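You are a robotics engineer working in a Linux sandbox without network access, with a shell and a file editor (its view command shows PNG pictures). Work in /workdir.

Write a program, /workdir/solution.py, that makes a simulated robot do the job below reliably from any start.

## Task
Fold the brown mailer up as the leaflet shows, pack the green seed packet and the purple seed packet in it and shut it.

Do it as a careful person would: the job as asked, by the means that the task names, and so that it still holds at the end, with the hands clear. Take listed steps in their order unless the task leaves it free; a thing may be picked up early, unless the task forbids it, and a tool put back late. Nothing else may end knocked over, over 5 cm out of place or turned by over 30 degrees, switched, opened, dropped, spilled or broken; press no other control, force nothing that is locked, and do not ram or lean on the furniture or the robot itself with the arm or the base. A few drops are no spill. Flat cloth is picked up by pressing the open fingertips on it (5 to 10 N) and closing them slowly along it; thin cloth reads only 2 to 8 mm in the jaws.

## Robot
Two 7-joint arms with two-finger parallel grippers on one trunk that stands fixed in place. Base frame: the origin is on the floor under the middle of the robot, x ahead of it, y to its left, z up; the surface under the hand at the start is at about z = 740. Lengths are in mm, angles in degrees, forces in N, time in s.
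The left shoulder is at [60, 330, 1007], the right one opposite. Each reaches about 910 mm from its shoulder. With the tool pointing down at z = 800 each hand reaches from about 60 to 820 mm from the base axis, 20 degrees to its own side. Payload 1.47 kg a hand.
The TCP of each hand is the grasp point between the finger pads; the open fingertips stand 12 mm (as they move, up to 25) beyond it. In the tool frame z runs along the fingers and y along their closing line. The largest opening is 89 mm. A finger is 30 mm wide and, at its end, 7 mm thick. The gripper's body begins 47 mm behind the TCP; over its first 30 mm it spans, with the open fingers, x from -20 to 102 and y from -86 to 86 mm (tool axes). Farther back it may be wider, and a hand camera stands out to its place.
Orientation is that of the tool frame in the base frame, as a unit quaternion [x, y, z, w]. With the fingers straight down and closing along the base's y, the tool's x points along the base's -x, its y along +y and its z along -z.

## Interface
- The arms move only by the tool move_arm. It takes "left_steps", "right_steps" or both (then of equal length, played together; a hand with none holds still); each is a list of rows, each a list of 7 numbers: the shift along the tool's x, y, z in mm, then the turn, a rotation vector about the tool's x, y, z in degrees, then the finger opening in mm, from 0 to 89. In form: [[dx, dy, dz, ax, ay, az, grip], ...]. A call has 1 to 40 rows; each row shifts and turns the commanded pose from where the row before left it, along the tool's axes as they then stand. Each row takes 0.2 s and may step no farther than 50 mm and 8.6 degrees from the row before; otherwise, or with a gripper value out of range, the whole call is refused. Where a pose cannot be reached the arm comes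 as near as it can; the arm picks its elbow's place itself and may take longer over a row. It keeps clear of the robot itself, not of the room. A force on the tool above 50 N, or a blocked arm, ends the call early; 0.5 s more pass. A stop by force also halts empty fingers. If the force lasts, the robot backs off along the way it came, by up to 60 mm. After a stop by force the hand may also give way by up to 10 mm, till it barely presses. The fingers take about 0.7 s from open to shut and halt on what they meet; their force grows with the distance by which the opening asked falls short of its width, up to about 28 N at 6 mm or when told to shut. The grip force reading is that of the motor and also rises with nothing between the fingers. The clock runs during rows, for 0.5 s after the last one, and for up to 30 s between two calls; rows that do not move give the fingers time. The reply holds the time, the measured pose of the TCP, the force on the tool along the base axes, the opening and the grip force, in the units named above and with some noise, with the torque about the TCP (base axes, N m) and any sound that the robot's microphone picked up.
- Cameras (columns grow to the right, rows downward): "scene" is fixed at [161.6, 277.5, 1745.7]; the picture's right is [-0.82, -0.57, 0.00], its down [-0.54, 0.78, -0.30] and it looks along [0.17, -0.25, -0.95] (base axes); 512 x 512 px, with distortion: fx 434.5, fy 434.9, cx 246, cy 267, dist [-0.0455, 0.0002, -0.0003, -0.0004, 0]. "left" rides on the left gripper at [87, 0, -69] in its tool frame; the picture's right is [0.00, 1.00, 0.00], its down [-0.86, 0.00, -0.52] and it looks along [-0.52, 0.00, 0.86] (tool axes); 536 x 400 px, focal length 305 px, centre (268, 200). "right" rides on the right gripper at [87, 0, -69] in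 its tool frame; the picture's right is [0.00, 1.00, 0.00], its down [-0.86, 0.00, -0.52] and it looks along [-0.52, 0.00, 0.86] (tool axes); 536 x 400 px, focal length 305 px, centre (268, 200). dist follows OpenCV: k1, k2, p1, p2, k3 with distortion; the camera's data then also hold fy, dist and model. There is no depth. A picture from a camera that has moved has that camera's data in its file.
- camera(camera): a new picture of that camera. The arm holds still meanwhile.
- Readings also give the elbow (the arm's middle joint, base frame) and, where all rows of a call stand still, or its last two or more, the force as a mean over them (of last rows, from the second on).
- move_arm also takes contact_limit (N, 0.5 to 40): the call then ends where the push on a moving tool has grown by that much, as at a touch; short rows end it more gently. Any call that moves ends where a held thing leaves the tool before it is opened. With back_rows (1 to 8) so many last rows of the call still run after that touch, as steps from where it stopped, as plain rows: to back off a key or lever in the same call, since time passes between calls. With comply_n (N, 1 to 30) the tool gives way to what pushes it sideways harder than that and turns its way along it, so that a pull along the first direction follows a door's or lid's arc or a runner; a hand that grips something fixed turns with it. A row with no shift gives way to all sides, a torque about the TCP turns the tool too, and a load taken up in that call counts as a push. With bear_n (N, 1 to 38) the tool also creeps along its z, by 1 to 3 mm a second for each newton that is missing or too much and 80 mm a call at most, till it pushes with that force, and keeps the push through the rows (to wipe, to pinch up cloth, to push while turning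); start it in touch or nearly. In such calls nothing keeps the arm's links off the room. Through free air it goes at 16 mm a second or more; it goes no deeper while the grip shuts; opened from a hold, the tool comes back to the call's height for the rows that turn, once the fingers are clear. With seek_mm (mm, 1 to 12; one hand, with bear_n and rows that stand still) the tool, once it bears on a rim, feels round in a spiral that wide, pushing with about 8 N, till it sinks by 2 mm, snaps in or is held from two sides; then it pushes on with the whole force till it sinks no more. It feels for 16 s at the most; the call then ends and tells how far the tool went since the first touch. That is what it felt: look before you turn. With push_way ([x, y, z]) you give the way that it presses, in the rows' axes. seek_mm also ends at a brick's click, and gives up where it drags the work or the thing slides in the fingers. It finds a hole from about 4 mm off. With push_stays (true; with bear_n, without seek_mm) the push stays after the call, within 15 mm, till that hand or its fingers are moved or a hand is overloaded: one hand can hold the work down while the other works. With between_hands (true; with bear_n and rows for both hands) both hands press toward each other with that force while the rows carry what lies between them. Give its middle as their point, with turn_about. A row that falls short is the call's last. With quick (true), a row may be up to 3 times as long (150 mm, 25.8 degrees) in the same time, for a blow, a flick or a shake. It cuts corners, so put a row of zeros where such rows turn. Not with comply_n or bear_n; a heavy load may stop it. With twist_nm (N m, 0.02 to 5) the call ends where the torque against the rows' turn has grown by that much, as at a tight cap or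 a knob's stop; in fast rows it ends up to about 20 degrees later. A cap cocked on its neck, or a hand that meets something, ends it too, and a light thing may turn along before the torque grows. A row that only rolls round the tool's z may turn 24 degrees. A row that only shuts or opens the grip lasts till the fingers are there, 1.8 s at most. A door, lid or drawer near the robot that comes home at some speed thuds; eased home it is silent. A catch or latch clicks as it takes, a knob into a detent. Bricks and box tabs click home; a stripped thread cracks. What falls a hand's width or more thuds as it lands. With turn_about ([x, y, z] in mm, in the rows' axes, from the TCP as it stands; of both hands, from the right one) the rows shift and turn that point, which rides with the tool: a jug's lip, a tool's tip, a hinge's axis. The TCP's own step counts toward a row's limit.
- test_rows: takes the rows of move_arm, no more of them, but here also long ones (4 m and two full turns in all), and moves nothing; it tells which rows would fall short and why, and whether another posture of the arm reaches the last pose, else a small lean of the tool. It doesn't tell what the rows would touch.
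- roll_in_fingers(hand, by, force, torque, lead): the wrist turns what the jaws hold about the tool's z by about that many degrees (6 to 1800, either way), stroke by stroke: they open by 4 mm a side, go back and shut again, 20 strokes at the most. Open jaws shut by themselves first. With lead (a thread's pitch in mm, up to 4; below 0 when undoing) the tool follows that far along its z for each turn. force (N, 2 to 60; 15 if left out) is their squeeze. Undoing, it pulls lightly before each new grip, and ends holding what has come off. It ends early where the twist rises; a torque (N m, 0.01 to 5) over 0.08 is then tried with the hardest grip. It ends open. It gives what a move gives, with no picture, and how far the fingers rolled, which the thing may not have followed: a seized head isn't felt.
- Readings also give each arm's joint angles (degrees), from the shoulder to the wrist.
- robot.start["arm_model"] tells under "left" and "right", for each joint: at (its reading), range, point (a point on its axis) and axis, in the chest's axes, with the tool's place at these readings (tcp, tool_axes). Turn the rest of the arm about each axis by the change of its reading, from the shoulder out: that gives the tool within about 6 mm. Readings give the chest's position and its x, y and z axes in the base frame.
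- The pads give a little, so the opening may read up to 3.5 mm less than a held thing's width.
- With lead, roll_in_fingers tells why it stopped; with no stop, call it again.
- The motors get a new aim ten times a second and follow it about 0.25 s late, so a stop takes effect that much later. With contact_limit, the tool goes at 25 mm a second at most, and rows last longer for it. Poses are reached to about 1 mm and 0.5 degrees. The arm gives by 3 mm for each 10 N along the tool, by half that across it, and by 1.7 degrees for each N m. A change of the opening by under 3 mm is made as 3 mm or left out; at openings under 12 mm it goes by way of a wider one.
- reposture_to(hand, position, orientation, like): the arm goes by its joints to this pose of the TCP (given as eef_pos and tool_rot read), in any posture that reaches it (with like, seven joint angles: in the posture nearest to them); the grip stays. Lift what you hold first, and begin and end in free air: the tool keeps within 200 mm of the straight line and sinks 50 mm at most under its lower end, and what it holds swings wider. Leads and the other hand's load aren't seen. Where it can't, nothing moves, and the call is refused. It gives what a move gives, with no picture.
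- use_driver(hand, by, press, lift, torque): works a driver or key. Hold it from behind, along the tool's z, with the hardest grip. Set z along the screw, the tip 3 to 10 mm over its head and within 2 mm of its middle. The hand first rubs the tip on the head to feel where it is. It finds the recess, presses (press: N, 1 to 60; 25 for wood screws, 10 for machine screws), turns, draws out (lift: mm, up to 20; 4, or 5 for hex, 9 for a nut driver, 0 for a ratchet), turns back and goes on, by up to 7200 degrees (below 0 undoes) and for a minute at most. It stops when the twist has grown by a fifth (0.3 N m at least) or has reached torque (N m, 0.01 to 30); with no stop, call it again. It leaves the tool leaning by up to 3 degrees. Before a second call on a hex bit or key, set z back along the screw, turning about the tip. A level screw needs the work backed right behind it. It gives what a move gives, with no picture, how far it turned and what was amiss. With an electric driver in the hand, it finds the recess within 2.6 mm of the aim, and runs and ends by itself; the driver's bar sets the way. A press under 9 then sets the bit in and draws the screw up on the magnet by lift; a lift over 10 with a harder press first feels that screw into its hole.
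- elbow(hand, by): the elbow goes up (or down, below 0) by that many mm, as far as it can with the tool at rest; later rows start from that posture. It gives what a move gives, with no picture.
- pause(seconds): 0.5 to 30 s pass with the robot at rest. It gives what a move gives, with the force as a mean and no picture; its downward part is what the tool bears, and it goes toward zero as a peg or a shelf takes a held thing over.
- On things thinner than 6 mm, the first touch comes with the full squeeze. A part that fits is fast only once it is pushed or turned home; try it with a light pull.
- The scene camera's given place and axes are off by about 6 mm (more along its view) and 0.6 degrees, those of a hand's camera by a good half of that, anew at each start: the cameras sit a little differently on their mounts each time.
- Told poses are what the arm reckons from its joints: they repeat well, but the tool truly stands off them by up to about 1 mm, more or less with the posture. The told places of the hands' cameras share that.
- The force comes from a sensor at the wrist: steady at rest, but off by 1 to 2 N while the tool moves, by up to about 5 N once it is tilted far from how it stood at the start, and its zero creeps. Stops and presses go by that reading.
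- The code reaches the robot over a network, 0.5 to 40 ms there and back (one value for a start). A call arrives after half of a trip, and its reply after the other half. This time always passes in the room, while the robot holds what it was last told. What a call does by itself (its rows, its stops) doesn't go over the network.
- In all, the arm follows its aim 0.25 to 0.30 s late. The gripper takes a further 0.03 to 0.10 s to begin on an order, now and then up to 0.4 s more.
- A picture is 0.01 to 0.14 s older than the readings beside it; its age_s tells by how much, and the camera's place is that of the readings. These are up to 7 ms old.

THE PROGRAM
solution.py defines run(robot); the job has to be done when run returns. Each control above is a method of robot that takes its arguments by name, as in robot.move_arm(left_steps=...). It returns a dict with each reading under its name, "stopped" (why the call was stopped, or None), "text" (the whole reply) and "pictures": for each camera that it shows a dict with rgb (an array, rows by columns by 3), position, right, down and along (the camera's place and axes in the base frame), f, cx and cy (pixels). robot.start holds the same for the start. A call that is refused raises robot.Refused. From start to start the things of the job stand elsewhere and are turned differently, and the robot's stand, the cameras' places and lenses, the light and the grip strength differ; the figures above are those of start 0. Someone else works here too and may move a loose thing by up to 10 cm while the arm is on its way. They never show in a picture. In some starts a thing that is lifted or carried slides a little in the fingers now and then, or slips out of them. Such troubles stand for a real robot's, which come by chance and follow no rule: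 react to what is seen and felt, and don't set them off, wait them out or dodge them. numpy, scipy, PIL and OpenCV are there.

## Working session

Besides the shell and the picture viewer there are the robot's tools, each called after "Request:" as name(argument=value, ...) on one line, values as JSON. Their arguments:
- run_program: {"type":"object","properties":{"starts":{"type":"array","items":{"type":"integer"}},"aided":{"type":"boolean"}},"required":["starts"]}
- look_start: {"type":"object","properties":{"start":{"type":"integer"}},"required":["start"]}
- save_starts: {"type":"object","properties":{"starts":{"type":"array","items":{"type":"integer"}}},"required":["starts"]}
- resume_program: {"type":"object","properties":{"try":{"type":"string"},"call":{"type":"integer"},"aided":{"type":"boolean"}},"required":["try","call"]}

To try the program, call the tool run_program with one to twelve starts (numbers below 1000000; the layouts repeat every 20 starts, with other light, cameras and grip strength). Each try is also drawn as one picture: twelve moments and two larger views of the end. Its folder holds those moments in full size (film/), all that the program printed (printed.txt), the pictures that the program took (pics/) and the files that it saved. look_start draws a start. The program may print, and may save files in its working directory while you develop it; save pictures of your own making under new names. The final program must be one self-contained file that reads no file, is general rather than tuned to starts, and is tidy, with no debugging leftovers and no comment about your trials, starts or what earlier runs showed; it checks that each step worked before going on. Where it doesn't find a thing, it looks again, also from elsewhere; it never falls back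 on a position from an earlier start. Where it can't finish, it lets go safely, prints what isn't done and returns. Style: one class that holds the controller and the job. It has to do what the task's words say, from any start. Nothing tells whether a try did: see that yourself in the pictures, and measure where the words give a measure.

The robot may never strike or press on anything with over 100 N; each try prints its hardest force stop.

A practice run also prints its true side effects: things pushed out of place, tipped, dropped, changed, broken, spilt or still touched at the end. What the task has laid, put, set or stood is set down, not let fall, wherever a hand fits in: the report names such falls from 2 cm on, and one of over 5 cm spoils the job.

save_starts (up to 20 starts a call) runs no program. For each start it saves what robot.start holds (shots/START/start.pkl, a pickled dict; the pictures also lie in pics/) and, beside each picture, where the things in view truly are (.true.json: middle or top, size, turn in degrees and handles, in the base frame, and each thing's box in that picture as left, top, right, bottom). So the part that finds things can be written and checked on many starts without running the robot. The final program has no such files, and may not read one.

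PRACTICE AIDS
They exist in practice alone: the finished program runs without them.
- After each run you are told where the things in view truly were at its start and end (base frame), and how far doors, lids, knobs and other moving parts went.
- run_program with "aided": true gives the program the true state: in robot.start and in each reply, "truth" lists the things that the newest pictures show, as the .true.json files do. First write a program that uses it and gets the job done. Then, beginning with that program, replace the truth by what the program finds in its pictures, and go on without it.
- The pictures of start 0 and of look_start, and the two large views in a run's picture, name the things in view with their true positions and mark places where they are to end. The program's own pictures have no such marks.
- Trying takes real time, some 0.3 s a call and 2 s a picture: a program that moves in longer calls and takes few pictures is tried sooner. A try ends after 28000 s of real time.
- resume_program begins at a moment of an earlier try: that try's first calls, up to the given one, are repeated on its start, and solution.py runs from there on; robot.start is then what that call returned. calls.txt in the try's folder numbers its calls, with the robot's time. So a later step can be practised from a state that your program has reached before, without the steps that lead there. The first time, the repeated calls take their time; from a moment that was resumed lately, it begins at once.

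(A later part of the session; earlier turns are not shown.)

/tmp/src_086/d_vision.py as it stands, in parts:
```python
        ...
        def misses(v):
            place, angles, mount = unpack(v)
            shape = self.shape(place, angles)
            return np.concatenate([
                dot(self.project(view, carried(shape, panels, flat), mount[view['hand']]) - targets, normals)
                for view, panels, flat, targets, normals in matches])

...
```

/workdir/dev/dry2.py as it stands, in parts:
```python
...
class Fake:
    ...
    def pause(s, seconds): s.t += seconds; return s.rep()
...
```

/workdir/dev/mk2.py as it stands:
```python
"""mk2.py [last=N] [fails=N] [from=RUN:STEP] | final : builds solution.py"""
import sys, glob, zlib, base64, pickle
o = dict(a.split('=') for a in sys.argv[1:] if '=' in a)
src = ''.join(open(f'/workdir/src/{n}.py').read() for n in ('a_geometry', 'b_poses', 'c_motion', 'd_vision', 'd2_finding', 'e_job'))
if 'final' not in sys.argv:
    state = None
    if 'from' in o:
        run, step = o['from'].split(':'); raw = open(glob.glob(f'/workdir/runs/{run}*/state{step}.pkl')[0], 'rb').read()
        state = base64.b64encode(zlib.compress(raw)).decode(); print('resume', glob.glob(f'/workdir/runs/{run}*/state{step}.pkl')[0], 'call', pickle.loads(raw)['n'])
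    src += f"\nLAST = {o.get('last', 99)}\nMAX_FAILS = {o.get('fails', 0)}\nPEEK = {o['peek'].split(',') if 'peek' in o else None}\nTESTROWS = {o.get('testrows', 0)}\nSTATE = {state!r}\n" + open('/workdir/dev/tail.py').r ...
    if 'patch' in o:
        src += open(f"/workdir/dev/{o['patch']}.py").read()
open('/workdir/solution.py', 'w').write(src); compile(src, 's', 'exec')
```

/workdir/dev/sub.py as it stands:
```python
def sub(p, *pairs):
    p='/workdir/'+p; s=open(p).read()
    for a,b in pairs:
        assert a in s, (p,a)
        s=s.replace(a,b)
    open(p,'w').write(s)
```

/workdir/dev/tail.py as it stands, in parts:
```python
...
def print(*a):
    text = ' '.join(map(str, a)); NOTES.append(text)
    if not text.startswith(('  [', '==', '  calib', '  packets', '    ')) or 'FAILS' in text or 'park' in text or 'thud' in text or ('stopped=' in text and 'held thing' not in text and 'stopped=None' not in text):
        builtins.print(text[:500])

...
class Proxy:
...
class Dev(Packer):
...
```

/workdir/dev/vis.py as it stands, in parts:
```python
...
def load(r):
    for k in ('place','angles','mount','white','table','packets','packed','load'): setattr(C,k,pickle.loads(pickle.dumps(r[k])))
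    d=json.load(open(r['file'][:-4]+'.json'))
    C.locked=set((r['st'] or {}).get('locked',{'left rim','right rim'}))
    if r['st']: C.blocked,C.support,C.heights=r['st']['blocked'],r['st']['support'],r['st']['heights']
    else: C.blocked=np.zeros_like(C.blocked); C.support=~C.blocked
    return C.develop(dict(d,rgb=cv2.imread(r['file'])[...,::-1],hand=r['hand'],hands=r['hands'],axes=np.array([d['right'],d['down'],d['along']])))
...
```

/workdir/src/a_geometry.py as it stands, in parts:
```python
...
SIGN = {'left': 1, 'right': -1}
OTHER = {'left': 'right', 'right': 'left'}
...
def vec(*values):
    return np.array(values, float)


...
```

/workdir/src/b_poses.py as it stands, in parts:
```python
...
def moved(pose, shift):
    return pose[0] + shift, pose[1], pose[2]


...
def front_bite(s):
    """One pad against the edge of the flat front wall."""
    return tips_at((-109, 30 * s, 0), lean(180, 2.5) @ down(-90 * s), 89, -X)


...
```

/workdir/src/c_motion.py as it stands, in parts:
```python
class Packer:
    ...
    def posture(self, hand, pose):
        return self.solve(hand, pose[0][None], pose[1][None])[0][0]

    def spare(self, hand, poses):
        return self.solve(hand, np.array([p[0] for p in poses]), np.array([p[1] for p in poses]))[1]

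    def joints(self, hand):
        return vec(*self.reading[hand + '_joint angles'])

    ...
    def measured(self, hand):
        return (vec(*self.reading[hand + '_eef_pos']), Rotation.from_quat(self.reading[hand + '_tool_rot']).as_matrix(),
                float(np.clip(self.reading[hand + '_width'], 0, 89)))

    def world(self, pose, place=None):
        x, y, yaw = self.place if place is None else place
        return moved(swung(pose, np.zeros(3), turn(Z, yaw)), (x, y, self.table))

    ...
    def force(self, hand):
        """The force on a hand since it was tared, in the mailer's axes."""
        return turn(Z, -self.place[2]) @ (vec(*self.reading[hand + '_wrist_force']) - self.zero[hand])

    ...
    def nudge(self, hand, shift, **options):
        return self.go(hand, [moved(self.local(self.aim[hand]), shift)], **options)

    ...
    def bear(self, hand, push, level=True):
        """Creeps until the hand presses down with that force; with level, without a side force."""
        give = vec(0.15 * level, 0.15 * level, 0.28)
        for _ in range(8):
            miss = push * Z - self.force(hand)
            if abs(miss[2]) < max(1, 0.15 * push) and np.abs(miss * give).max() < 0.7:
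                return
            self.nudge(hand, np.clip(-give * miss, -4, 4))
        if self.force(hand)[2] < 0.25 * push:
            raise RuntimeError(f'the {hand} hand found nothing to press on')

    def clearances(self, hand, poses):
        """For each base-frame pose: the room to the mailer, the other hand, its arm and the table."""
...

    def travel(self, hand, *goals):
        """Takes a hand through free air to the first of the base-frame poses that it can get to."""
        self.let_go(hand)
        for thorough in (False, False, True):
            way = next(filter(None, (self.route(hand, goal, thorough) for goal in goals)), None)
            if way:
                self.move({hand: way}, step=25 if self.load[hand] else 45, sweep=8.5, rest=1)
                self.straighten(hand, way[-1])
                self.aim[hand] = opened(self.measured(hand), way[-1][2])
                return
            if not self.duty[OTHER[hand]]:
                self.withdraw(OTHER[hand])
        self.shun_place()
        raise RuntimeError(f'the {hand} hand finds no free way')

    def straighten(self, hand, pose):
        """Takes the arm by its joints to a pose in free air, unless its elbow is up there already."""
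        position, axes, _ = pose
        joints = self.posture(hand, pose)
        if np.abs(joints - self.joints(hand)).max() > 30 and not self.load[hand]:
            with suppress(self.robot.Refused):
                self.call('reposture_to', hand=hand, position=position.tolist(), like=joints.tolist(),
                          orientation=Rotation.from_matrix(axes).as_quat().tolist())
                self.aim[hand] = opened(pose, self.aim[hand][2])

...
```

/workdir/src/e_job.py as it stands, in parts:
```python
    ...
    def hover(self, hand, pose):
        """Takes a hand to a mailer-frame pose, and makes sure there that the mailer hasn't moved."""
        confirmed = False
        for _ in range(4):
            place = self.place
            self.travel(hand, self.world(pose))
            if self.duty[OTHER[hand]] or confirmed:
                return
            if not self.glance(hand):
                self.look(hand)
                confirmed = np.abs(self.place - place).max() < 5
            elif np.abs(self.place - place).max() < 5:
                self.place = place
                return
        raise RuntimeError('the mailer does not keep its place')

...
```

Request:
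resume_program(try="091_start549", call=228)

```text
start 549: the program ran to its end; ended at 357 s after 8 calls; force stops 0; side effects: seed box front is still touched; seed box right inner is still touched; picture: runs/094_start549/film.png
truly, at the start (base frame, mm): brown mailer middle [308.0, 130.0, 741.0], turned -78.0 degrees; seed packet middle [331.0, -199.0, 749.0], turned -78.0 degrees; brown mailer inside top [312.0, 131.0, 743.0], turned -78.0 degrees; seed packet middle [490.0, -77.0, 749.0], turned 168.0 degrees; brown mailer left back ear middle [365.0, 240.0, 741.0], turned to 0.0 degrees (shut 90.0, open 0.0); brown mailer left lid wing middle [444.0, 249.0, 741.0], turned to 0.0 degrees (shut 90.0, open 0.0); brown mailer back wall middle [386.0, 146.0, 741.0], turned to -0.0 degrees (shut 90.0, open 0.0); brown mailer lid middle [463.0, 162.0, 741.0], turned to -0.0 degrees (shut 90.0, open 0.0); divider middle [395.0, 411.0, 789.0], turned 0.0 degrees; brown mailer left outer wall middle [286.0, 237.0, 741.0], turned to -0.0 degrees (shut 90.0, open 0.0); drive brush middle [436.0, -273.0, 769.0], turned -90.0 degrees; brown mailer left wall top middle [280.0, 270.0, 741.0], turned to -0.0 degrees (shut 90.0, open 0.0); brown mailer tuck flap middle [535.0, 177.0, 741.0], turned to -0.0 degrees (shut 90.0, open 0.0); brown mailer left inner wall middle [273.0, 303.0, 741.0], turned to -0.0 degrees (shut 90.0, open 0.0); brown mailer right inner wall middle [344.0, -42.0, 741.0], turned to -0.0 degrees (shut 90.0, open 0.0); brown mailer right lid wing middle [480.0, 75.0, 741.0], turned to 0.0 degrees (shut 90.0, open 0.0)
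truly, at the end (base frame, mm): brown mailer middle [356.0, 133.0, 742.0], turned -80.0 degrees; seed packet middle [331.0, -199.0, 749.0], turned -78.0 degrees; brown mailer inside top [360.0, 133.0, 743.0], turned -80.0 degrees; seed packet middle [490.0, -77.0, 749.0], turned 168.0 degrees; brown mailer right inner wall middle [387.0, -40.0, 741.0], turned to 0.7 degrees (shut 90.0, open 0.0); brown mailer right wall top middle [381.0, -8.0, 741.0], turned to -0.7 degrees (shut 90.0, open 0.0); brown mailer front wall middle [308.0, 124.0, 772.0], turned to 90.3 degrees (shut 90.0, open 0.0); brown mailer left front ear middle [286.0, 218.0, 770.0], turned to -13.1 degrees (shut 90.0, open 0.0); brown mailer right outer wall middle [375.0, 25.0, 742.0], turned to -0.0 degrees (shut 90.0, open 0.0); brown mailer right back ear middle [426.0, 48.0, 770.0], turned to -10.3 degrees (shut 90.0, open 0.0); brown mailer right front ear middle [320.0, 29.0, 771.0], turned to -13.4 degrees (shut 90.0, open 0.0); brown mailer left outer wall middle [337.0, 240.0, 742.0], turned to 0.2 degrees (shut 90.0, open 0.0); brown mailer back wall middle [406.0, 142.0, 772.0], turned to 86.6 degrees (shut 90.0, open 0.0); brown mailer left back ear middle [393.0, 237.0, 770.0], turned to -10.3 degrees (shut 90.0, open 0.0); brown mailer left wall top middle [331.0, 273.0, 742.0], turned to 0.3 degrees (shut 90.0, open 0.0); brown mailer right lid wing middle [425.0, 54.0, 850.0], turned to 1.3 degrees (shut 90.0, open 0.0)
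truly, parts that move: brown mailer left back ear turns from 90 (shut) to 0 (open) degrees: 0 at the start, -23.5 to 0.2 on the way, -10.3 at the end; brown mailer left lid wing turns from 90 (shut) to 0 (open) degrees: 0 at the start, 0 to 1.4 on the way, 1.4 at the end; brown mailer back wall turns from 90 (shut) to 0 (open) degrees: -0 at the start, -0 to 146.4 on the way, 86.6 at the end; brown mailer lid turns from 90 (shut) to 0 (open) degrees: -0 at the start, -1 to 1.4 on the way, 0.9 at the end; brown mailer left outer wall turns from 90 (shut) to 0 (open) degrees: -0 at the start, -0 to 0.6 on the way, 0.2 at the end; brown mailer left wall top turns from 90 (shut) to 0 (open) degrees: -0 at the start, -0 to 0.5 on the way, 0.3 at the end; brown mailer tuck flap turns from 90 (shut) to 0 (open) degrees: -0 at the start, -0 to -0 on the way, -0 at the end; brown mailer left inner wall turns from 90 (shut) to 0 (open) degrees: -0 at the start, -0 to -0 on the way, -0 at the end
350.4 [300.  169.2 791.6] [1.  0.5 0. ] 2.9 24.8 [385.2 -26.  764.8] [-3.2 -2.6 22.8] None
351.2 [300.1 169.3 791.5] [ 0.5 -0.9  1.2] 2.9 25.0 [385.1 -26.  764.8] [-3.  -2.5 22.8] None
351.9 [300.4 169.3 791.4] [-4.4  3.5 13.8] 2.9 24.7 [385.1 -26.  764.9] [-2.7 -2.4 22.2] None
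352.7 [300.3 169.3 791.4] [-2.9  2.8  8.4] 2.9 25.1 [385.1 -26.  764.8] [-2.9 -2.7 22.4] None
353.5 [300.3 169.3 791.4] [-2.6  1.7  9.8] 2.9 24.8 [385.1 -26.  764.8] [-2.9 -3.2 22.5] None
354.3 [300.4 169.3 791.4] [-1.8  0.9  8.4] 2.9 25.4 [385.1 -26.  764.8] [-3.2 -3.4 22.7] None
355.1 [300.4 169.2 791.3] [-1.9  1.5  8.9] 2.9 24.9 [385.1 -26.  764.8] [-3.1 -2.7 22.7] None
355.9 [300.4 169.2 791.3] [-0.9  0.4  4.8] 2.9 25.5 [385.1 -26.  764.8] [-3.  -2.6 22.4] None
356.6 [300.4 169.2 791.3] [-2.3  1.4  8.5] 2.9 25.3 [385.1 -26.  764.8] [-3.  -2.7 22.8] None
```

```bash
cd /workdir && cat > dev/x9.py <<'E'


def run(robot):
    p = Dev(Proxy(robot, 0))
    p.seen, p.fails, p.asked, p.q, p.peeked, p.things = [], 0, [], 0, {}, {}
    state = pickle.loads(zlib.decompress(base64.b64decode(STATE)))
    state.pop('step'), state.pop('n')
    p.__dict__.update(state)
    p.reading = robot.pause(seconds=0.5)
    p.aim = {h: p.measured(h) for h in SIGN}
    p.place = vec(435.9, 15.6, -13.2)
    goal = p.world(moved(front_bite(-1), (-6, 0, 70)))
    builtins.print('left', p.joints('left'), p.posture('left', p.aim['left']), 'right', p.joints('right'), p.posture('right', goal), p.spare('right', [goal]))
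    builtins.print(list(p.clearances('right', [p.aim['right'], goal])))
    p.reading = dict(p.reading); p.reading['left_joint angles'] = p.posture('left', p.aim['left'])
    builtins.print(list(p.clearances('right', [p.aim['right'], goal])))
E
python dev/mk2.py from=093_start570:1 patch=x9
```

```text
resume /workdir/runs/093_start570/state1.pkl call 39
```

Request:
resume_program(try="093_start570", call=58)

```text
start 570: the program ran to its end; ended at 82 s after 1 calls; force stops 0; side effects: seed box is still touched; picture: runs/095_start570/film.png
truly, at the start (base frame, mm): brown mailer middle [436.0, 16.0, 741.0], turned -103.0 degrees; seed packet middle [452.0, -254.0, 749.0], turned 145.0 degrees; brown mailer inside top [440.0, 15.0, 743.0], turned -103.0 degrees; seed packet middle [622.0, -222.0, 749.0], turned 75.0 degrees; brown mailer left outer wall middle [461.0, 122.0, 741.0], turned to -0.0 degrees (shut 90.0, open 0.0); brown mailer left wall top middle [468.0, 155.0, 741.0], turned to -0.0 degrees (shut 90.0, open 0.0); brown mailer left front ear middle [382.0, 128.0, 741.0], turned to -0.0 degrees (shut 90.0, open 0.0); brown mailer left back ear middle [534.0, 92.0, 741.0], turned to 0.0 degrees (shut 90.0, open 0.0); brown mailer left inner wall middle [476.0, 188.0, 741.0], turned to -0.0 degrees (shut 90.0, open 0.0); brown mailer front wall middle [359.0, 34.0, 741.0], turned to 0.0 degrees (shut 90.0, open 0.0); brown mailer back wall middle [513.0, -2.0, 741.0], turned to -0.0 degrees (shut 90.0, open 0.0); divider middle [495.0, 311.0, 789.0], turned 0.0 degrees; brown mailer left lid wing middle [609.0, 67.0, 741.0], turned to 0.0 degrees (shut 90.0, open 0.0); brown mailer lid middle [589.0, -20.0, 741.0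], turned to -0.0 degrees (shut 90.0, open 0.0); brown mailer right outer wall middle [411.0, -90.0, 741.0], turned to -0.0 degrees (shut 90.0, open 0.0); brown mailer right front ear middle [338.0, -60.0, 741.0], turned to -0.0 degrees (shut 90.0, open 0.0)
truly, at the end (base frame, mm): brown mailer middle [436.0, 16.0, 741.0], turned -103.0 degrees; seed packet middle [452.0, -254.0, 749.0], turned 145.0 degrees; brown mailer inside top [440.0, 15.0, 743.0], turned -103.0 degrees; seed packet middle [622.0, -222.0, 749.0], turned 75.0 degrees; brown mailer back wall middle [514.0, -2.0, 741.0], turned to 0.0 degrees (shut 90.0, open 0.0); brown mailer right back ear middle [490.0, -95.0, 741.0], turned to 0.0 degrees (shut 90.0, open 0.0); brown mailer left back ear middle [534.0, 92.0, 741.0], turned to 0.0 degrees (shut 90.0, open 0.0); brown mailer right outer wall middle [411.0, -90.0, 742.0], turned to 0.0 degrees (shut 90.0, open 0.0); brown mailer left outer wall middle [461.0, 122.0, 742.0], turned to 0.0 degrees (shut 90.0, open 0.0); brown mailer front wall middle [359.0, 34.0, 742.0], turned to -0.0 degrees (shut 90.0, open 0.0); brown mailer lid middle [590.0, -20.0, 742.0], turned to -0.0 degrees (shut 90.0, open 0.0); brown mailer right wall top middle [404.0, -123.0, 742.0], turned to -0.0 degrees (shut 90.0, open 0.0); brown mailer left wall top middle [469.0, 155.0, 742.0], turned to -0.0 degrees (shut 90.0, open 0.0); brown mailer right lid wing middle [569.0, -107.0, 742.0], turned to -0.0 degrees (shut 90.0, open 0.0); brown mailer left lid wing middle [610.0, 67.0, 742.0], turned to -0.0 degrees (shut 90.0, open 0.0); brown mailer right front ear middle [338.0, -60.0, 742.0], turned to -0.0 degrees (shut 90.0, open 0.0)
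truly, parts that move: brown mailer left outer wall turns from 90 (shut) to 0 (open) degrees: -0 at the start, -0 to -0 on the way, 0 at the end; brown mailer left wall top turns from 90 (shut) to 0 (open) degrees: -0 at the start, -0 to -0 on the way, -0 at the end; brown mailer left front ear turns from 90 (shut) to 0 (open) degrees: -0 at the start, -0 to -0 on the way, -0 at the end; brown mailer left back ear turns from 90 (shut) to 0 (open) degrees: 0 at the start, 0 to 0 on the way, 0 at the end; brown mailer left inner wall turns from 90 (shut) to 0 (open) degrees: -0 at the start, -0 to -0 on the way, -0 at the end; brown mailer front wall turns from 90 (shut) to 0 (open) degrees: 0 at the start, 0 to 0 on the way, -0 at the end; brown mailer back wall turns from 90 (shut) to 0 (open) degrees: -0 at the start, -0 to -0 on the way, 0 at the end; brown mailer left lid wing turns from 90 (shut) to 0 (open) degrees: 0 at the start, 0 to 0 on the way, -0 at the end
left [ 42.6  62.2 -19.5  59.7  26.6 101.    8.9] [32.1 60.4  0.  60.6 12.3 97.8 16.2] right [ 46.6 -26.2   2.4 152.  -42.8  33.9  98.1] [ 48.7   8.1   0.  133.5  -3.6  37.2 -25.2] [32.2]
[array([196.9, 130.1,  62.4, 200.4]), array([68.8, 42.7, -7.6, 71.7])]
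[array([196.9, 130.1,  93.8, 200.4]), array([68.8, 42.7, 27.6, 71.7])]
```

```bash
cd /workdir && python - <<'E'
exec(open('/workdir/dev/sub.py').read())
sub('src/c_motion.py',
('''        give = vec(0.15 * level, 0.15 * level, 0.28)
        for _ in range(8):
            miss = push * Z - self.force(hand)
            if abs(miss[2]) < max(1, 0.15 * push) and np.abs(miss * give).max() < 0.7:
                return
            self.nudge(hand, np.clip(-give * miss, -4, 4))
        if self.force(hand)[2] < 0.25 * push:
            raise RuntimeError(f'the {hand} hand found nothing to press on')
''',
'''        give, misses = vec(0.15 * level, 0.15 * level, 0.28), []
        for _ in range(8):
            miss = push * Z - self.force(hand)
            if abs(miss[2]) < max(1, 0.15 * push) and np.abs(miss * give).max() < 0.7:
                return
            if misses and misses[-1] * miss[2] < 0:
                give[2] = 0.15
            misses.append(miss[2])
            self.nudge(hand, np.clip(-give * miss, -4, 4))
        if max(push - min(misses[1:]), self.force(hand)[2]) < 0.25 * push:
            raise RuntimeError(f'the {hand} hand found nothing to press on')
'''),
('''    def travel(self, hand, *goals):
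''', '''    def travel(self, hand, *goals, slack=30):
'''),
('''                self.straighten(hand, way[-1])
                self.aim''', '''                self.straighten(hand, way[-1], slack)
                self.aim'''),
('''    def straighten(self, hand, pose):
        """Takes the arm by its joints to a pose in free air, unless its elbow is up there already."""
''', '''    def straighten(self, hand, pose, slack=30):
        """Takes the arm by its joints to a pose in free air, unless all are within slack of where they belong."""
'''),
('''        if np.abs(joints - self.joints(hand)).max() > 30 and not self.load[hand]:''',
 '''        if np.abs(joints - self.joints(hand)).max() > slack and not self.load[hand]:'''))
sub('src/e_job.py',
('''            self.travel(hand, self.world(pose))
            if self.duty[OTHER[hand]] or confirmed:''',
 '''            self.travel(hand, self.world(pose), slack=10)
            if self.duty[OTHER[hand]] or confirmed:'''))
E
cat src/d_vision.py | sed -n 1,177p
```

```text
    # ----------------------------------------------------------------------------- seeing

    def snap(self, hand):
        """A picture of a hand's camera, once the arm has settled, with what is needed to measure in it."""
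        self.call('pause', seconds=0.5)
        picture = self.call('camera', camera=hand)['pictures'][hand]
        view = dict(picture, hand=hand, hands=[hand_boxes(self.measured(h)) for h in SIGN],
                    axes=np.array([picture['right'], picture['down'], picture['along']]))
        return self.develop(view)

    def develop(self, view):
        """Adds maps of card, table, the flutes in cut edges and the packets' colours to a view."""
        rgb = cv2.GaussianBlur(np.float32(view['rgb']), (0, 0), 0.7) * self.white[view['hand']]
        red, green, blue = cv2.split(np.float32(rgb))
        light = red + green + blue + 1
        warmth, greenness = (red - blue) / light, green / light
        plain = (greenness > 0.29) & (greenness < 0.43) & (light > 90)
        slope_y, slope_x = np.gradient(np.log(light + 40))
        a, b, c = (cv2.GaussianBlur(q, (0, 0), 1.6) for q in (slope_x ** 2, slope_x * slope_y, slope_y ** 2))
        corners = np.sqrt(np.maximum((a + c) / 2 - np.hypot((a - c) / 2, b), 0))
        view.update(warmth=warmth,
                    card=np.float32(plain & (warmth > 0.08)),
                    table=np.float32(plain & (warmth < -0.04) & (blue - red > 9)),
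                    flutes=np.float32(np.clip(corners / 0.04 - 0.25, 0, 2)),
                    green=np.float32((green > 1.1 * red + 5) & (green > 1.15 * blue + 5) & (light > 80)),
                    purple=np.float32((red > 1.03 * green + 3) & (blue > 1.1 * green + 8) & (light > 60)))
        return view

    def project(self, view, points, mount=None):
        """Pixels of base-frame points; mount holds the camera's small shift and turn."""
        mount = self.mount[view['hand']] if mount is None else mount
        seen = (points - view['position']) @ view['axes'].T
        seen = seen + np.cross(np.radians(mount[3:]), seen) + mount[:3]
        x, y = np.moveaxis(np.clip(seen[..., :2] / np.maximum(seen[..., 2:], 1e-3), -2, 2), -1, 0)
        if view.get('dist') is not None:
            k1, k2, p1, p2, k3 = view['dist']
            r2 = x * x + y * y
            grow = 1 + r2 * (k1 + r2 * (k2 + r2 * k3))
            x, y = (x * grow + 2 * p1 * x * y + p2 * (r2 + 2 * x * x),
                    y * grow + 2 * p2 * x * y + p1 * (r2 + 2 * y * y))
        return np.stack([x * view['f'] + view['cx'], y * view.get('fy', view['f']) + view['cy']], -1) - 0.5

    def shape(self, place=None, angles=None):
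        """The panels' rotations and shifts in the base frame."""
        x, y, yaw = self.place if place is None else place
        rotations, shifts = folded(self.angles if angles is None else angles)
        return turn(Z, yaw) @ rotations, shifts @ turn(Z, -yaw) + vec(x, y, self.table)

    def edges(self, view, shape, among=slice(None)):
        """The outline samples that a view shows: those against the table, and fluted ones facing it.

        Returns their panels, flat points, pixels, outward directions in the picture, and which of
        them stand against the table.
        """
        panels, flat = EDGE_PANEL[among], EDGE_POINT[among]
        eye, points = vec(*view['position']), carried(shape, panels, flat)
        outward, face = np.einsum('nij,nj->ni', shape[0][panels], EDGE_NORMAL[among]), shape[0][panels, :, 2]
        distance, rays = np.linalg.norm(points - eye, axis=1), unit(points - eye)
        across = unit(np.cross(np.cross(face, outward), rays))
        across *= np.where(dot(across, outward) < 0, -1, 1)[:, None]
        behind = card_depth(shape, eye, unit(points + 4.5 * across - eye))
        fluted = EDGE_FLUTED[among] & (dot(outward, rays) < -0.7) & (behind > distance + 8) & (distance > 120)
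        free = np.isinf(behind) & ~fluted
        shown = (free | fluted) & (card_depth(shape, eye, rays) > distance - 5)
        for boxes in view['hands']:
            shown &= box_depth(boxes, eye, rays, 3) > distance
        flat = flat + np.outer(free * np.sign(dot(across, face)), Z * CARD / 2)
        points = carried(shape, panels, flat)
        pixels = self.project(view, points)
        shown &= np.all((pixels > 6) & (pixels < vec(*view['flutes'].shape[::-1]) - 7), axis=1)
        normals = unit(self.project(view, points + across) - pixels)
        return panels[shown], flat[shown], pixels[shown], normals[shown], free[shown]

    @staticmethod
    def match_edges(view, pixels, normals, free, span):
        """How far out from each pixel the picture's edge lies, and whether there is one."""
        steps = np.arange(-span - 3, span + 3.1, 0.5)
        line = pixels[:, None] + steps[:, None] * normals[:, None]
        warmth, card, table, flutes = (sample(view[key], line) for key in ('warmth', 'card', 'table', 'flutes'))
        border = np.clip((warmth[:, 4:-8] - warmth[:, 8:-4]) / 0.16, 0, None) * card[:, :-12] * table[:, 12:]
        strength = np.where(free[:, None], border, flutes[:, 6:-6])
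        steps = steps[6:-6]
        best = (strength * (1 - 0.4 * np.abs(steps) / span)).argmax(1)
        weight = strength ** 2 * (np.abs(steps - steps[best, None]) <= 1.5) + 1e-9
        return weight @ steps / weight.sum(1), strength[np.arange(len(best)), best] > 0.3

    def fit(self, views, spans=(9, 5, 3), calibrate=False):
        """Adjusts the mailer's place and fold angles, or the camera mounts, to the views' edges.

        Returns the share of the edges in view that the pictures bear out.
        """
        bent = [n for n in NAMES if self.angles[n] or (n == 'lid' and self.angles['back wall'])]
        names = [] if calibrate else [n for n in bent if n not in self.locked]
        hands = list(SIGN) if calibrate else []
        values = np.r_[self.place, [self.angles[n] for n in names], np.ravel([self.mount[h] for h in hands])]
        prior = np.r_[values[:3 + len(names)], np.zeros(6 * len(hands))]
        leeway = np.r_[50, 50, 30, [2.5] * len(names), [3, 3, 6, 0.4, 0.4, 0.4] * len(hands)]

        def unpack(v):
            return (v[:3], {**self.angles, **dict(zip(names, v[3:]))},
                    {**self.mount, **dict(zip(hands, v[3 + len(names):].reshape(-1, 6)))})

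        def misses(v):
            place, angles, mount = unpack(v)
            shape = self.shape(place, angles)
            return np.concatenate([
                dot(self.project(view, carried(shape, panels, flat), mount[view['hand']]) - targets, normals)
                for view, panels, flat, targets, normals in matches])

        for span in spans:
            matches, expected = [], 0
            for view in views:
                panels, flat, pixels, normals, free = self.edges(view, self.shape())
                offset, found = self.match_edges(view, pixels, normals, free, span)
                targets = pixels + offset[:, None] * normals
                matches.append((view, panels[found], flat[found], targets[found], normals[found]))
                known = sum(sample(view[key], pixels + 4 * normals) for key in ('card', 'table')) > 0.5
                expected += (found | known).sum()
            miss = misses(values)
            if len(miss) < 30:
                return 0.0
            slopes = np.column_stack([(misses(values + 0.01 * e) - miss) / 0.01 for e in np.eye(len(values))])
            change = np.zeros(len(values))
            for width in np.linspace(span, span / 3, 6):
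                weight = 0.3 / (1 + ((miss + slopes @ change) / width) ** 2) ** 2
                change = np.linalg.solve(slopes.T * weight @ slopes + np.diag(leeway ** -2.0),
                                         (prior - values) / leeway ** 2 - slopes.T * weight @ miss)
            values = values + change
            self.place, self.angles, self.mount = unpack(values)
        return (np.abs(misses(values)) < 1.5).sum() / expected

    def search(self, views, middle, extent):
        """Moves the mailer to the place within middle +- extent where it covers card best."""
        points = carried(folded(self.angles), FACE_PANEL[::2], FACE_POINT[::2])
        maps = [cv2.blur(1.5 * view['card'] - 0.5 * view['table'] - 0.5, (7, 7)) for view in views]
        for extent, step in ((extent, (20, 20, 12)), ((20, 20, 12), (5, 5, 3))):
            places = middle + grid(*(np.arange(-e, e + 1, s) for e, s in zip(extent, step)))
            scores = [sum(sample(image, self.project(view, spread(points, part) + self.table * Z), -0.4).sum(1)
                          for view, image in zip(views, maps))
                      for part in np.array_split(places, len(places) // 2000 + 1)]
            middle = places[np.concatenate(scores).argmax()]
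        self.place = vec(*middle[:2], wrap(middle[2]))

    def silhouette(self, view, solids):
        """The pixels covered by convex solids, each given by its corners."""
        covered = np.zeros(view['card'].shape, np.uint8)
        for corners in solids:
            cv2.fillConvexPoly(covered, cv2.convexHull(np.int32(16 * self.project(view, corners))), 1, shift=4)
        return covered > 0

    @staticmethod
    def on_level(view, pixels, height):
        """The base-frame points at a height that these pixels show."""
        rays = (pixels - (view['cx'], view['cy'])) @ view['axes'][:2] + view['f'] * view['axes'][2]
        return view['position'] + rays * (height - view['position'][2]) / np.minimum(rays[..., 2:], -1)

    def backed_by_table(self, view):
        """The pixels behind which there is bare table, and so nothing else that looks like card."""
        pixels = np.dstack(np.indices(view['card'].shape)[::-1])
        return map_value(self.support & ~self.blocked, self.on_level(view, pixels, self.table))

    def scan(self, view, name, low, high):
        """Sets a fold's angle to the one between low and high that the view bears out best."""
        hands = np.vstack([box_points(boxes, CORNERS) for boxes in view['hands']]).reshape(-1, 8, 3)
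        ahead = ((hands - view['position']) @ view['axes'][2]).min(1) > 10
        evidence = np.where(view['card'], self.backed_by_table(view), -1) * ~self.silhouette(view, hands[ahead])
        among = np.isin(EDGE_PANEL, hanging_on(name))
        angles, scores = np.arange(low, high + 1, 2.0), []
        for angle in angles:
            shape = self.shape(angles={**self.angles, name: angle})
            _, _, pixels, _, free = self.edges(view, shape, among)
            flutes = np.minimum(sample(view['flutes'], pixels[~free]), 1) - 0.5
            covered = self.silhouette(view, [corners @ rotation.T + shift
                                             for corners, rotation, shift in zip(PANEL_CORNERS, *shape)])
            scores.append(flutes.sum() + evidence[covered].sum() / 20 - 0.03 * abs(angle - self.angles[name]))
        self.angles[name] = angles[np.argmax(scores)]
```

```bash
cd /workdir && python - <<'E'
exec(open('/workdir/dev/sub.py').read())
sub('src/c_motion.py',
('''        if max(push - min(misses[1:]), self.force(hand)[2]) < 0.25 * push:
''', '''        if min(misses) > 0.75 * push:
'''))
E
cat > dev/x10.py <<'E'

_perform = Dev.perform


def perform(self, title, step):
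    if title in ('fold the front wall up', 'fold the back wall up', 'pack the purple packet', 'fold the first wing') and not any(self.duty.values()):
        self.place = self.place + {'fold the fr': (50, -75, 14), 'fold the ba': (-60, 60, -12), 'pack the pu': (70, 50, 20), 'fold the fi': (-40, -80, -20)}[title[:11]]
        builtins.print('belief shifted before', title)
    return _perform(self, title, step)


Dev.perform = perform
E
python dev/mk2.py fails=6 patch=x10
```

```text
(no output)
```

Request:
run_program(starts=[570,635,742], aided=true)

```text
start 570: the program ran to its end; ended at 1066 s after 706 calls; force stops 0; side effects: none; picture: runs/096_start570/film.png
truly, at the start (base frame, mm): brown mailer middle [436.0, 16.0, 741.0], turned -103.0 degrees; seed packet middle [452.0, -254.0, 749.0], turned 145.0 degrees; brown mailer inside top [440.0, 15.0, 743.0], turned -103.0 degrees; seed packet middle [622.0, -222.0, 749.0], turned 75.0 degrees; brown mailer left outer wall middle [461.0, 122.0, 741.0], turned to -0.0 degrees (shut 90.0, open 0.0); brown mailer left wall top middle [468.0, 155.0, 741.0], turned to -0.0 degrees (shut 90.0, open 0.0); brown mailer left front ear middle [382.0, 128.0, 741.0], turned to -0.0 degrees (shut 90.0, open 0.0); brown mailer left back ear middle [534.0, 92.0, 741.0], turned to 0.0 degrees (shut 90.0, open 0.0); brown mailer left inner wall middle [476.0, 188.0, 741.0], turned to -0.0 degrees (shut 90.0, open 0.0); brown mailer front wall middle [359.0, 34.0, 741.0], turned to 0.0 degrees (shut 90.0, open 0.0); brown mailer back wall middle [513.0, -2.0, 741.0], turned to -0.0 degrees (shut 90.0, open 0.0); divider middle [495.0, 311.0, 789.0], turned 0.0 degrees; brown mailer left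 lid wing middle [609.0, 67.0, 741.0], turned to 0.0 degrees (shut 90.0, open 0.0); brown mailer lid middle [589.0, -20.0, 741.0], turned to -0.0 degrees (shut 90.0, open 0.0); brown mailer right outer wall middle [411.0, -90.0, 741.0], turned to -0.0 degrees (shut 90.0, open 0.0); brown mailer right front ear middle [338.0, -60.0, 741.0], turned to -0.0 degrees (shut 90.0, open 0.0)
truly, at the end (base frame, mm): brown mailer middle [548.0, -5.0, 741.0], turned -40.0 degrees; seed packet middle [549.0, -7.0, 752.0], turned -40.0 degrees; brown mailer inside top [551.0, -2.0, 743.0], turned -40.0 degrees; seed packet middle [550.0, -7.0, 770.0], turned 140.0 degrees; brown mailer tuck flap middle [579.0, 32.0, 924.0], turned to -0.0 degrees (shut 90.0, open 0.0); brown mailer right lid wing middle [648.0, -25.0, 850.0], turned to 1.1 degrees (shut 90.0, open 0.0); brown mailer right wall top middle [606.0, -54.0, 802.0], turned to 93.1 degrees (shut 90.0, open 0.0); brown mailer right outer wall middle [609.0, -56.0, 772.0], turned to 89.6 degrees (shut 90.0, open 0.0); brown mailer right inner wall middle [603.0, -51.0, 772.0], turned to 86.2 degrees (shut 90.0, open 0.0); brown mailer lid middle [580.0, 32.0, 850.0], turned to 0.9 degrees (shut 90.0, open 0.0); brown mailer front wall middle [517.0, -43.0, 772.0], turned to 89.9 degrees (shut 90.0, open 0.0); brown mailer right back ear middle [624.0, -32.0, 771.0], turned to 89.4 degrees (shut 90.0, open 0.0); drive brush middle [536.0, -373.0, 769.0], turned -90.0 degrees; corner post middle [415.0, 526.0, 801.0], turned -180.0 degrees; brown mailer left wall top middle [490.0, 43.0, 802.0], turned to 93.5 degrees (shut 90.0, open 0.0); brown mailer back wall middle [580.0, 33.0, 772.0], turned to 89.5 degrees (shut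 90.0, open 0.0)
truly, parts that move: brown mailer left outer wall turns from 90 (shut) to 0 (open) degrees: -0 at the start, -0 to 90.5 on the way, 89.6 at the end; brown mailer left wall top turns from 90 (shut) to 0 (open) degrees: -0 at the start, -0 to 99.4 on the way, 93.5 at the end; brown mailer left front ear turns from 90 (shut) to 0 (open) degrees: -0 at the start, -48.8 to 163.4 on the way, 89.4 at the end; brown mailer left back ear turns from 90 (shut) to 0 (open) degrees: 0 at the start, -24.7 to 159.1 on the way, 89.4 at the end; brown mailer left inner wall turns from 90 (shut) to 0 (open) degrees: -0 at the start, -0 to 110.1 on the way, 85.8 at the end; brown mailer front wall turns from 90 (shut) to 0 (open) degrees: 0 at the start, 0 to 152 on the way, 89.9 at the end; brown mailer back wall turns from 90 (shut) to 0 (open) degrees: -0 at the start, -0 to 146.8 on the way, 89.5 at the end; brown mailer left lid wing turns from 90 (shut) to 0 (open) degrees: 0 at the start, 0 to 1.4 on the way, 0.9 at the end
belief shifted before fold the front wall up
belief shifted before fold the back wall up
belief shifted before pack the purple packet
pack the purple packet: the right hand finds no free way
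belief shifted before fold the first wing
  [625] r FAILS q=0.00 at [507.6 -85.6  30. ] err [-40.4 -80.6 -20. ] 
  [629] r FAILS q=0.10 at [507.6 -85.6  30. ] err [-40.4 -80.6 -20. ] 
  [633] r FAILS q=0.15 at [507.6 -85.6  30. ] err [-40.4 -80.6 -20. ] 
  [635] r FAILS q=0.21 at [507.6 -85.6  30. ] err [-40.4 -80.6 -20. ] 
  [639] r FAILS q=0.15 at [507.6 -85.6  30. ] err [-40.4 -80.6 -20. ] 
  [641] r FAILS q=0.15 at [507.6 -85.6  30. ] err [-40.4 -80.6 -20. ] 
fold the first wing: the mailer is not seen as it should be
  [646] r FAILS q=0.10 at [507.6 -85.6  30. ] err [-40.4 -80.6 -20. ] 
  [650] r FAILS q=0.22 at [507.6 -85.6  30. ] err [-40.4 -80.6 -20. ] 
  [652] r FAILS q=0.21 at [507.6 -85.6  30. ] err [-40.4 -80.6 -20. ] 
  [656] r FAILS q=0.14 at [507.6 -85.6  30. ] err [-40.4 -80.6 -20. ] 
  [658] r FAILS q=0.14 at [507.6 -85.6  30. ] err [-40.4 -80.6 -20. ] 
fold the first wing: the mailer is not seen as it should be
  [662] r FAILS q=0.10 at [507.6 -85.6  30. ] err [-40.4 -80.6 -20. ] 
  [666] r FAILS q=0.18 at [507.6 -85.6  30. ] err [-40.4 -80.6 -20. ] 
  [668] r FAILS q=0.16 at [507.6 -85.6  30. ] err [-40.4 -80.6 -20. ] 
  [672] r FAILS q=0.15 at [507.6 -85.6  30. ] err [-40.4 -80.6 -20. ] 
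  [674] r FAILS q=0.15 at [507.6 -85.6  30. ] err [-40.4 -80.6 -20. ] 
fold the first wing: the mailer is not seen as it should be
  [678] r FAILS q=0.10 at [507.6 -85.6  30. ] err [-40.4 -80.6 -20. ] 
  [682] r FAILS q=0.14 at [507.6 -85.6  30. ] err [-40.4 -80.6 -20. ] 
  [684] r FAILS q=0.23 at [507.6 -85.6  30. ] err [-40.4 -80.6 -20. ] 
  [688] r FAILS q=0.15 at [507.6 -85.6  30. ] err [-40.4 -80.6 -20. ] 
  [690] r FAILS q=0.15 at [507.6 -85.6  30. ] err [-40.4 -80.6 -20. ] 
fold the first wing: the mailer is not seen as it should be
  [694] r FAILS q=0.10 at [507.6 -85.6  30. ] err [-40.4 -80.6 -20. ] 
  [698] r FAILS q=0.20 at [507.6 -85.6  30. ] err [-40.4 -80.6 -20. ] 
  [700] r FAILS q=0.17 at [507.6 -85.6  30. ] err [-40.4 -80.6 -20. ] 
  [704] r FAILS q=0.15 at [507.6 -85.6  30. ] err [-40.4 -80.6 -20. ] 
  [706] r FAILS q=0.15 at [507.6 -85.6  30. ] err [-40.4 -80.6 -20. ] 
fold the first wing: the mailer is not seen as it should be
GAVE UP

start 635: the program ran to its end; ended at 1357 s after 860 calls; force stops 0; side effects: none; picture: runs/096_start635/film.png
truly, at the start (base frame, mm): brown mailer middle [470.0, 44.0, 741.0], turned -29.0 degrees; seed packet middle [634.0, -220.0, 749.0], turned 38.0 degrees; brown mailer inside top [472.0, 48.0, 743.0], turned -29.0 degrees; seed packet middle [344.0, -164.0, 749.0], turned 121.0 degrees; splash guard middle [366.0, -690.0, 790.0], turned -90.0 degrees; brown mailer left back ear middle [424.0, 159.0, 741.0], turned to 0.0 degrees (shut 90.0, open 0.0); brown mailer back wall middle [509.0, 114.0, 741.0], turned to -0.0 degrees (shut 90.0, open 0.0); brown mailer left outer wall middle [375.0, 97.0, 741.0], turned to -0.0 degrees (shut 90.0, open 0.0); bearing keeper middle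 [307.0, -556.0, 758.0], turned 0.0 degrees; bearing keeper middle [359.0, -556.0, 758.0], turned 0.0 degrees; brown mailer left wall top middle [345.0, 114.0, 741.0], turned to -0.0 degrees (shut 90.0, open 0.0); fittings board middle [335.0, -668.0, 752.0], turned -90.0 degrees; brown mailer left lid wing middle [469.0, 225.0, 741.0], turned to 0.0 degrees (shut 90.0, open 0.0); brown mailer lid middle [547.0, 182.0, 741.0], turned to -0.0 degrees (shut 90.0, open 0.0); brown mailer left front ear middle [348.0, 23.0, 741.0], turned to -0.0 degrees (shut 90.0, open 0.0); brown mailer front wall middle [431.0, -25.0, 741.0], turned to 0.0 degrees (shut 90.0, open 0.0)
truly, at the end (base frame, mm): brown mailer middle [540.0, -97.0, 741.0], turned -101.0 degrees; seed packet middle [542.0, -96.0, 752.0], turned -101.0 degrees; brown mailer inside top [544.0, -98.0, 743.0], turned -101.0 degrees; seed packet middle [540.0, -95.0, 770.0], turned -101.0 degrees; short slat middle [445.0, 413.0, 770.0], turned 0.0 degrees; short slat middle [445.0, 447.0, 770.0], turned 0.0 degrees; divider middle [445.0, 311.0, 789.0], turned 0.0 degrees; short slat middle [445.0, 379.0, 770.0], turned 0.0 degrees; short slat middle [445.0, 345.0, 770.0], turned 0.0 degrees; short brush middle [470.0, -441.0, 769.0], turned -90.0 degrees; drive brush middle [486.0, -373.0, 769.0], turned -90.0 degrees; bearing keeper middle [307.0, -556.0, 758.0], turned 0.0 degrees; bearing keeper middle [359.0, -556.0, 758.0], turned 0.0 degrees; short slat holder middle [445.0, 379.0, 750.0], turned -90.0 degrees; roller rest middle [470.0, -406.0, 747.0], turned -90.0 degrees; splash guard middle [366.0, -690.0, 790.0], turned -90.0 degrees
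truly, parts that move: brown mailer left back ear turns from 90 (shut) to 0 (open) degrees: 0 at the start, -24.2 to 154.8 on the way, 89.4 at the end; brown mailer back wall turns from 90 (shut) to 0 (open) degrees: -0 at the start, -0 to 146.6 on the way, 91 at the end; brown mailer left outer wall turns from 90 (shut) to 0 (open) degrees: -0 at the start, -0 to 90.6 on the way, 89.6 at the end; brown mailer left wall top turns from 90 (shut) to 0 (open) degrees: -0 at the start, -0 to 99.5 on the way, 93.9 at the end; brown mailer left lid wing turns from 90 (shut) to 0 (open) degrees: 0 at the start, 0 to 163.3 on the way, 95.4 at the end; brown mailer lid turns from 90 (shut) to 0 (open) degrees: -0 at the start, -87.7 to 91.4 on the way, 91.4 at the end; brown mailer left front ear turns from 90 (shut) to 0 (open) degrees: -0 at the start, -28.9 to 163.1 on the way, 89.8 at the end; brown mailer front wall turns from 90 (shut) to 0 (open) degrees: 0 at the start, 0 to 147.2 on the way, 89.3 at the end
belief shifted before fold the front wall up
fold the front wall up: the right hand finds no free way
belief shifted before fold the back wall up
belief shifted before pack the purple packet
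  [656] l FAILS q=0.00 at [621.4  45.3 -10. ] err [70.4 50.3 20. ] 
  [660] l FAILS q=0.29 at [621.4  45.3 -10. ] err [70.4 50.3 20. ] 
  [662] l FAILS q=0.30 at [621.4  45.3 -10. ] err [70.4 50.3 20. ] 
pack the purple packet: the fingers missed the purple packet
belief shifted before fold the first wing
  [740] l FAILS q=0.00 at [511.2 -84.6 -50. ] err [-39.8 -79.6 -20. ] 
ALL DONE t=1357 cpu=55

start 742: the program ran to its end; ended at 1107 s after 733 calls; force stops 0; side effects: none; picture: runs/096_start742/film.png
truly, at the start (base frame, mm): brown mailer middle [457.0, 101.0, 741.0], turned -64.0 degrees; seed packet middle [386.0, -119.0, 749.0], turned -129.0 degrees; brown mailer inside top [460.0, 102.0, 743.0], turned -64.0 degrees; seed packet middle [605.0, -161.0, 749.0], turned 127.0 degrees; drive brush middle [536.0, -273.0, 769.0], turned -90.0 degrees; short brush middle [520.0, -341.0, 769.0], turned -90.0 degrees; roller rest middle [520.0, -306.0, 747.0], turned -90.0 degrees; brown mailer right inner wall middle [533.0, -58.0, 741.0], turned to -0.0 degrees (shut 90.0, open 0.0); brown mailer right wall top middle [518.0, -28.0, 741.0], turned to -0.0 degrees (shut 90.0, open 0.0); brown mailer right front ear middle [428.0, -20.0, 741.0], turned to -0.0 degrees (shut 90.0, open 0.0); brown mailer left outer wall middle [409.0, 199.0, 741.0], turned to -0.0 degrees (shut 90.0, open 0.0); brown mailer left wall top middle [395.0, 229.0, 741.0], turned to -0.0 degrees (shut 90.0, open 0.0); brown mailer left back ear middle [485.0, 221.0, 741.0], turned to 0.0 degrees (shut 90.0, open 0.0); brown mailer right outer wall middle [504.0, 2.0, 741.0], turned to -0.0 degrees (shut 90.0, open 0.0); brown mailer left front ear middle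 [345.0, 154.0, 741.0], turned to -0.0 degrees (shut 90.0, open 0.0); brown mailer left inner wall middle [380.0, 259.0, 741.0], turned to -0.0 degrees (shut 90.0, open 0.0)
truly, at the end (base frame, mm): brown mailer middle [535.0, 24.0, 741.0], turned -30.0 degrees; seed packet middle [539.0, 27.0, 752.0], turned 150.0 degrees; brown mailer inside top [537.0, 28.0, 743.0], turned -30.0 degrees; seed packet middle [536.0, 23.0, 770.0], turned -30.0 degrees; brown mailer tuck flap middle [560.0, 67.0, 924.0], turned to -0.0 degrees (shut 90.0, open 0.0); brown mailer right wall top middle [601.0, -13.0, 802.0], turned to 92.8 degrees (shut 90.0, open 0.0); brown mailer right lid wing middle [637.0, 22.0, 850.0], turned to 1.0 degrees (shut 90.0, open 0.0); drive brush middle [536.0, -273.0, 769.0], turned -90.0 degrees; brown mailer right outer wall middle [604.0, -15.0, 772.0], turned to 89.6 degrees (shut 90.0, open 0.0); brown mailer front wall middle [511.0, -18.0, 772.0], turned to 90.4 degrees (shut 90.0, open 0.0); brown mailer lid middle [560.0, 67.0, 850.0], turned to 0.7 degrees (shut 90.0, open 0.0); brown mailer right inner wall middle [597.0, -11.0, 773.0], turned to 86.5 degrees (shut 90.0, open 0.0); roller rest middle [520.0, -306.0, 747.0], turned -90.0 degrees; short brush middle [520.0, -341.0, 769.0], turned -90.0 degrees; brown mailer left wall top middle [470.0, 62.0, 802.0], turned to 93.6 degrees (shut 90.0, open 0.0); brown mailer back wall middle [560.0, 67.0, 772.0], turned to 89.6 degrees (shut 90.0, open 0.0)
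truly, parts that move: brown mailer right inner wall turns from 90 (shut) to 0 (open) degrees: -0 at the start, -0 to 110.5 on the way, 86.5 at the end; brown mailer right wall top turns from 90 (shut) to 0 (open) degrees: -0 at the start, -0.7 to 99.4 on the way, 92.8 at the end; brown mailer right front ear turns from 90 (shut) to 0 (open) degrees: -0 at the start, -51.6 to 162.4 on the way, 89.4 at the end; brown mailer left outer wall turns from 90 (shut) to 0 (open) degrees: -0 at the start, -0 to 90.5 on the way, 89.6 at the end; brown mailer left wall top turns from 90 (shut) to 0 (open) degrees: -0 at the start, -0 to 99.5 on the way, 93.6 at the end; brown mailer left back ear turns from 90 (shut) to 0 (open) degrees: 0 at the start, -26 to 159.8 on the way, 89.4 at the end; brown mailer right outer wall turns from 90 (shut) to 0 (open) degrees: -0 at the start, -0.7 to 90.5 on the way, 89.6 at the end; brown mailer left front ear turns from 90 (shut) to 0 (open) degrees: -0 at the start, -51.6 to 161.4 on the way, 89.4 at the end
belief shifted before fold the front wall up
belief shifted before fold the back wall up
  [554] r FAILS q=0.54 at [548.1  -7.5  49.8] err [ 1.1  0.5 -0.2] 
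belief shifted before pack the purple packet
pack the purple packet: the right hand finds no free way
belief shifted before fold the first wing
  [650] r FAILS q=0.00 at [495.7 -56.4  39.7] err [-39.3 -80.4 -20.3] 
  [656] r FAILS q=0.29 at [495.7 -56.4  39.7] err [-39.3 -80.4 -20.3] 
  [660] r FAILS q=0.38 at [495.7 -56.4  39.7] err [-39.3 -80.4 -20.3] 
  [662] r FAILS q=0.38 at [495.7 -56.4  39.7] err [-39.3 -80.4 -20.3] 
  [666] r FAILS q=0.12 at [495.7 -56.4  39.7] err [-39.3 -80.4 -20.3] 
  [668] r FAILS q=0.11 at [495.7 -56.4  39.7] err [-39.3 -80.4 -20.3] 
fold the first wing: the mailer is not seen as it should be
  [673] r FAILS q=0.33 at [495.7 -56.4  39.7] err [-39.3 -80.4 -20.3] 
  [677] r FAILS q=0.38 at [495.7 -56.4  39.7] err [-39.3 -80.4 -20.3] 
  [679] r FAILS q=0.38 at [495.7 -56.4  39.7] err [-39.3 -80.4 -20.3] 
  [683] r FAILS q=0.11 at [495.7 -56.4  39.7] err [-39.3 -80.4 -20.3] 
  [685] r FAILS q=0.11 at [495.7 -56.4  39.7] err [-39.3 -80.4 -20.3] 
fold the first wing: the mailer is not seen as it should be
  [689] r FAILS q=0.29 at [495.7 -56.4  39.7] err [-39.3 -80.4 -20.3] 
  [693] r FAILS q=0.39 at [495.7 -56.4  39.7] err [-39.3 -80.4 -20.3] 
  [695] r FAILS q=0.37 at [495.7 -56.4  39.7] err [-39.3 -80.4 -20.3] 
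  [699] r FAILS q=0.10 at [495.7 -56.4  39.7] err [-39.3 -80.4 -20.3] 
  [701] r FAILS q=0.11 at [495.7 -56.4  39.7] err [-39.3 -80.4 -20.3] 
fold the first wing: the mailer is not seen as it should be
  [705] r FAILS q=0.32 at [495.7 -56.4  39.7] err [-39.3 -80.4 -20.3] 
  [709] r FAILS q=0.38 at [495.7 -56.4  39.7] err [-39.3 -80.4 -20.3] 
  [711] r FAILS q=0.37 at [495.7 -56.4  39.7] err [-39.3 -80.4 -20.3] 
  [715] r FAILS q=0.12 at [495.7 -56.4  39.7] err [-39.3 -80.4 -20.3] 
  [717] r FAILS q=0.12 at [495.7 -56.4  39.7] err [-39.3 -80.4 -20.3] 
fold the first wing: the mailer is not seen as it should be
  [721] r FAILS q=0.32 at [495.7 -56.4  39.7] err [-39.3 -80.4 -20.3] 
  [725] r FAILS q=0.38 at [495.7 -56.4  39.7] err [-39.3 -80.4 -20.3] 
  [727] r FAILS q=0.37 at [495.7 -56.4  39.7] err [-39.3 -80.4 -20.3] 
  [731] r FAILS q=0.11 at [495.7 -56.4  39.7] err [-39.3 -80.4 -20.3] 
  [733] r FAILS q=0.10 at [495.7 -56.4  39.7] err [-39.3 -80.4 -20.3] 
fold the first wing: the mailer is not seen as it should be
GAVE UP
```

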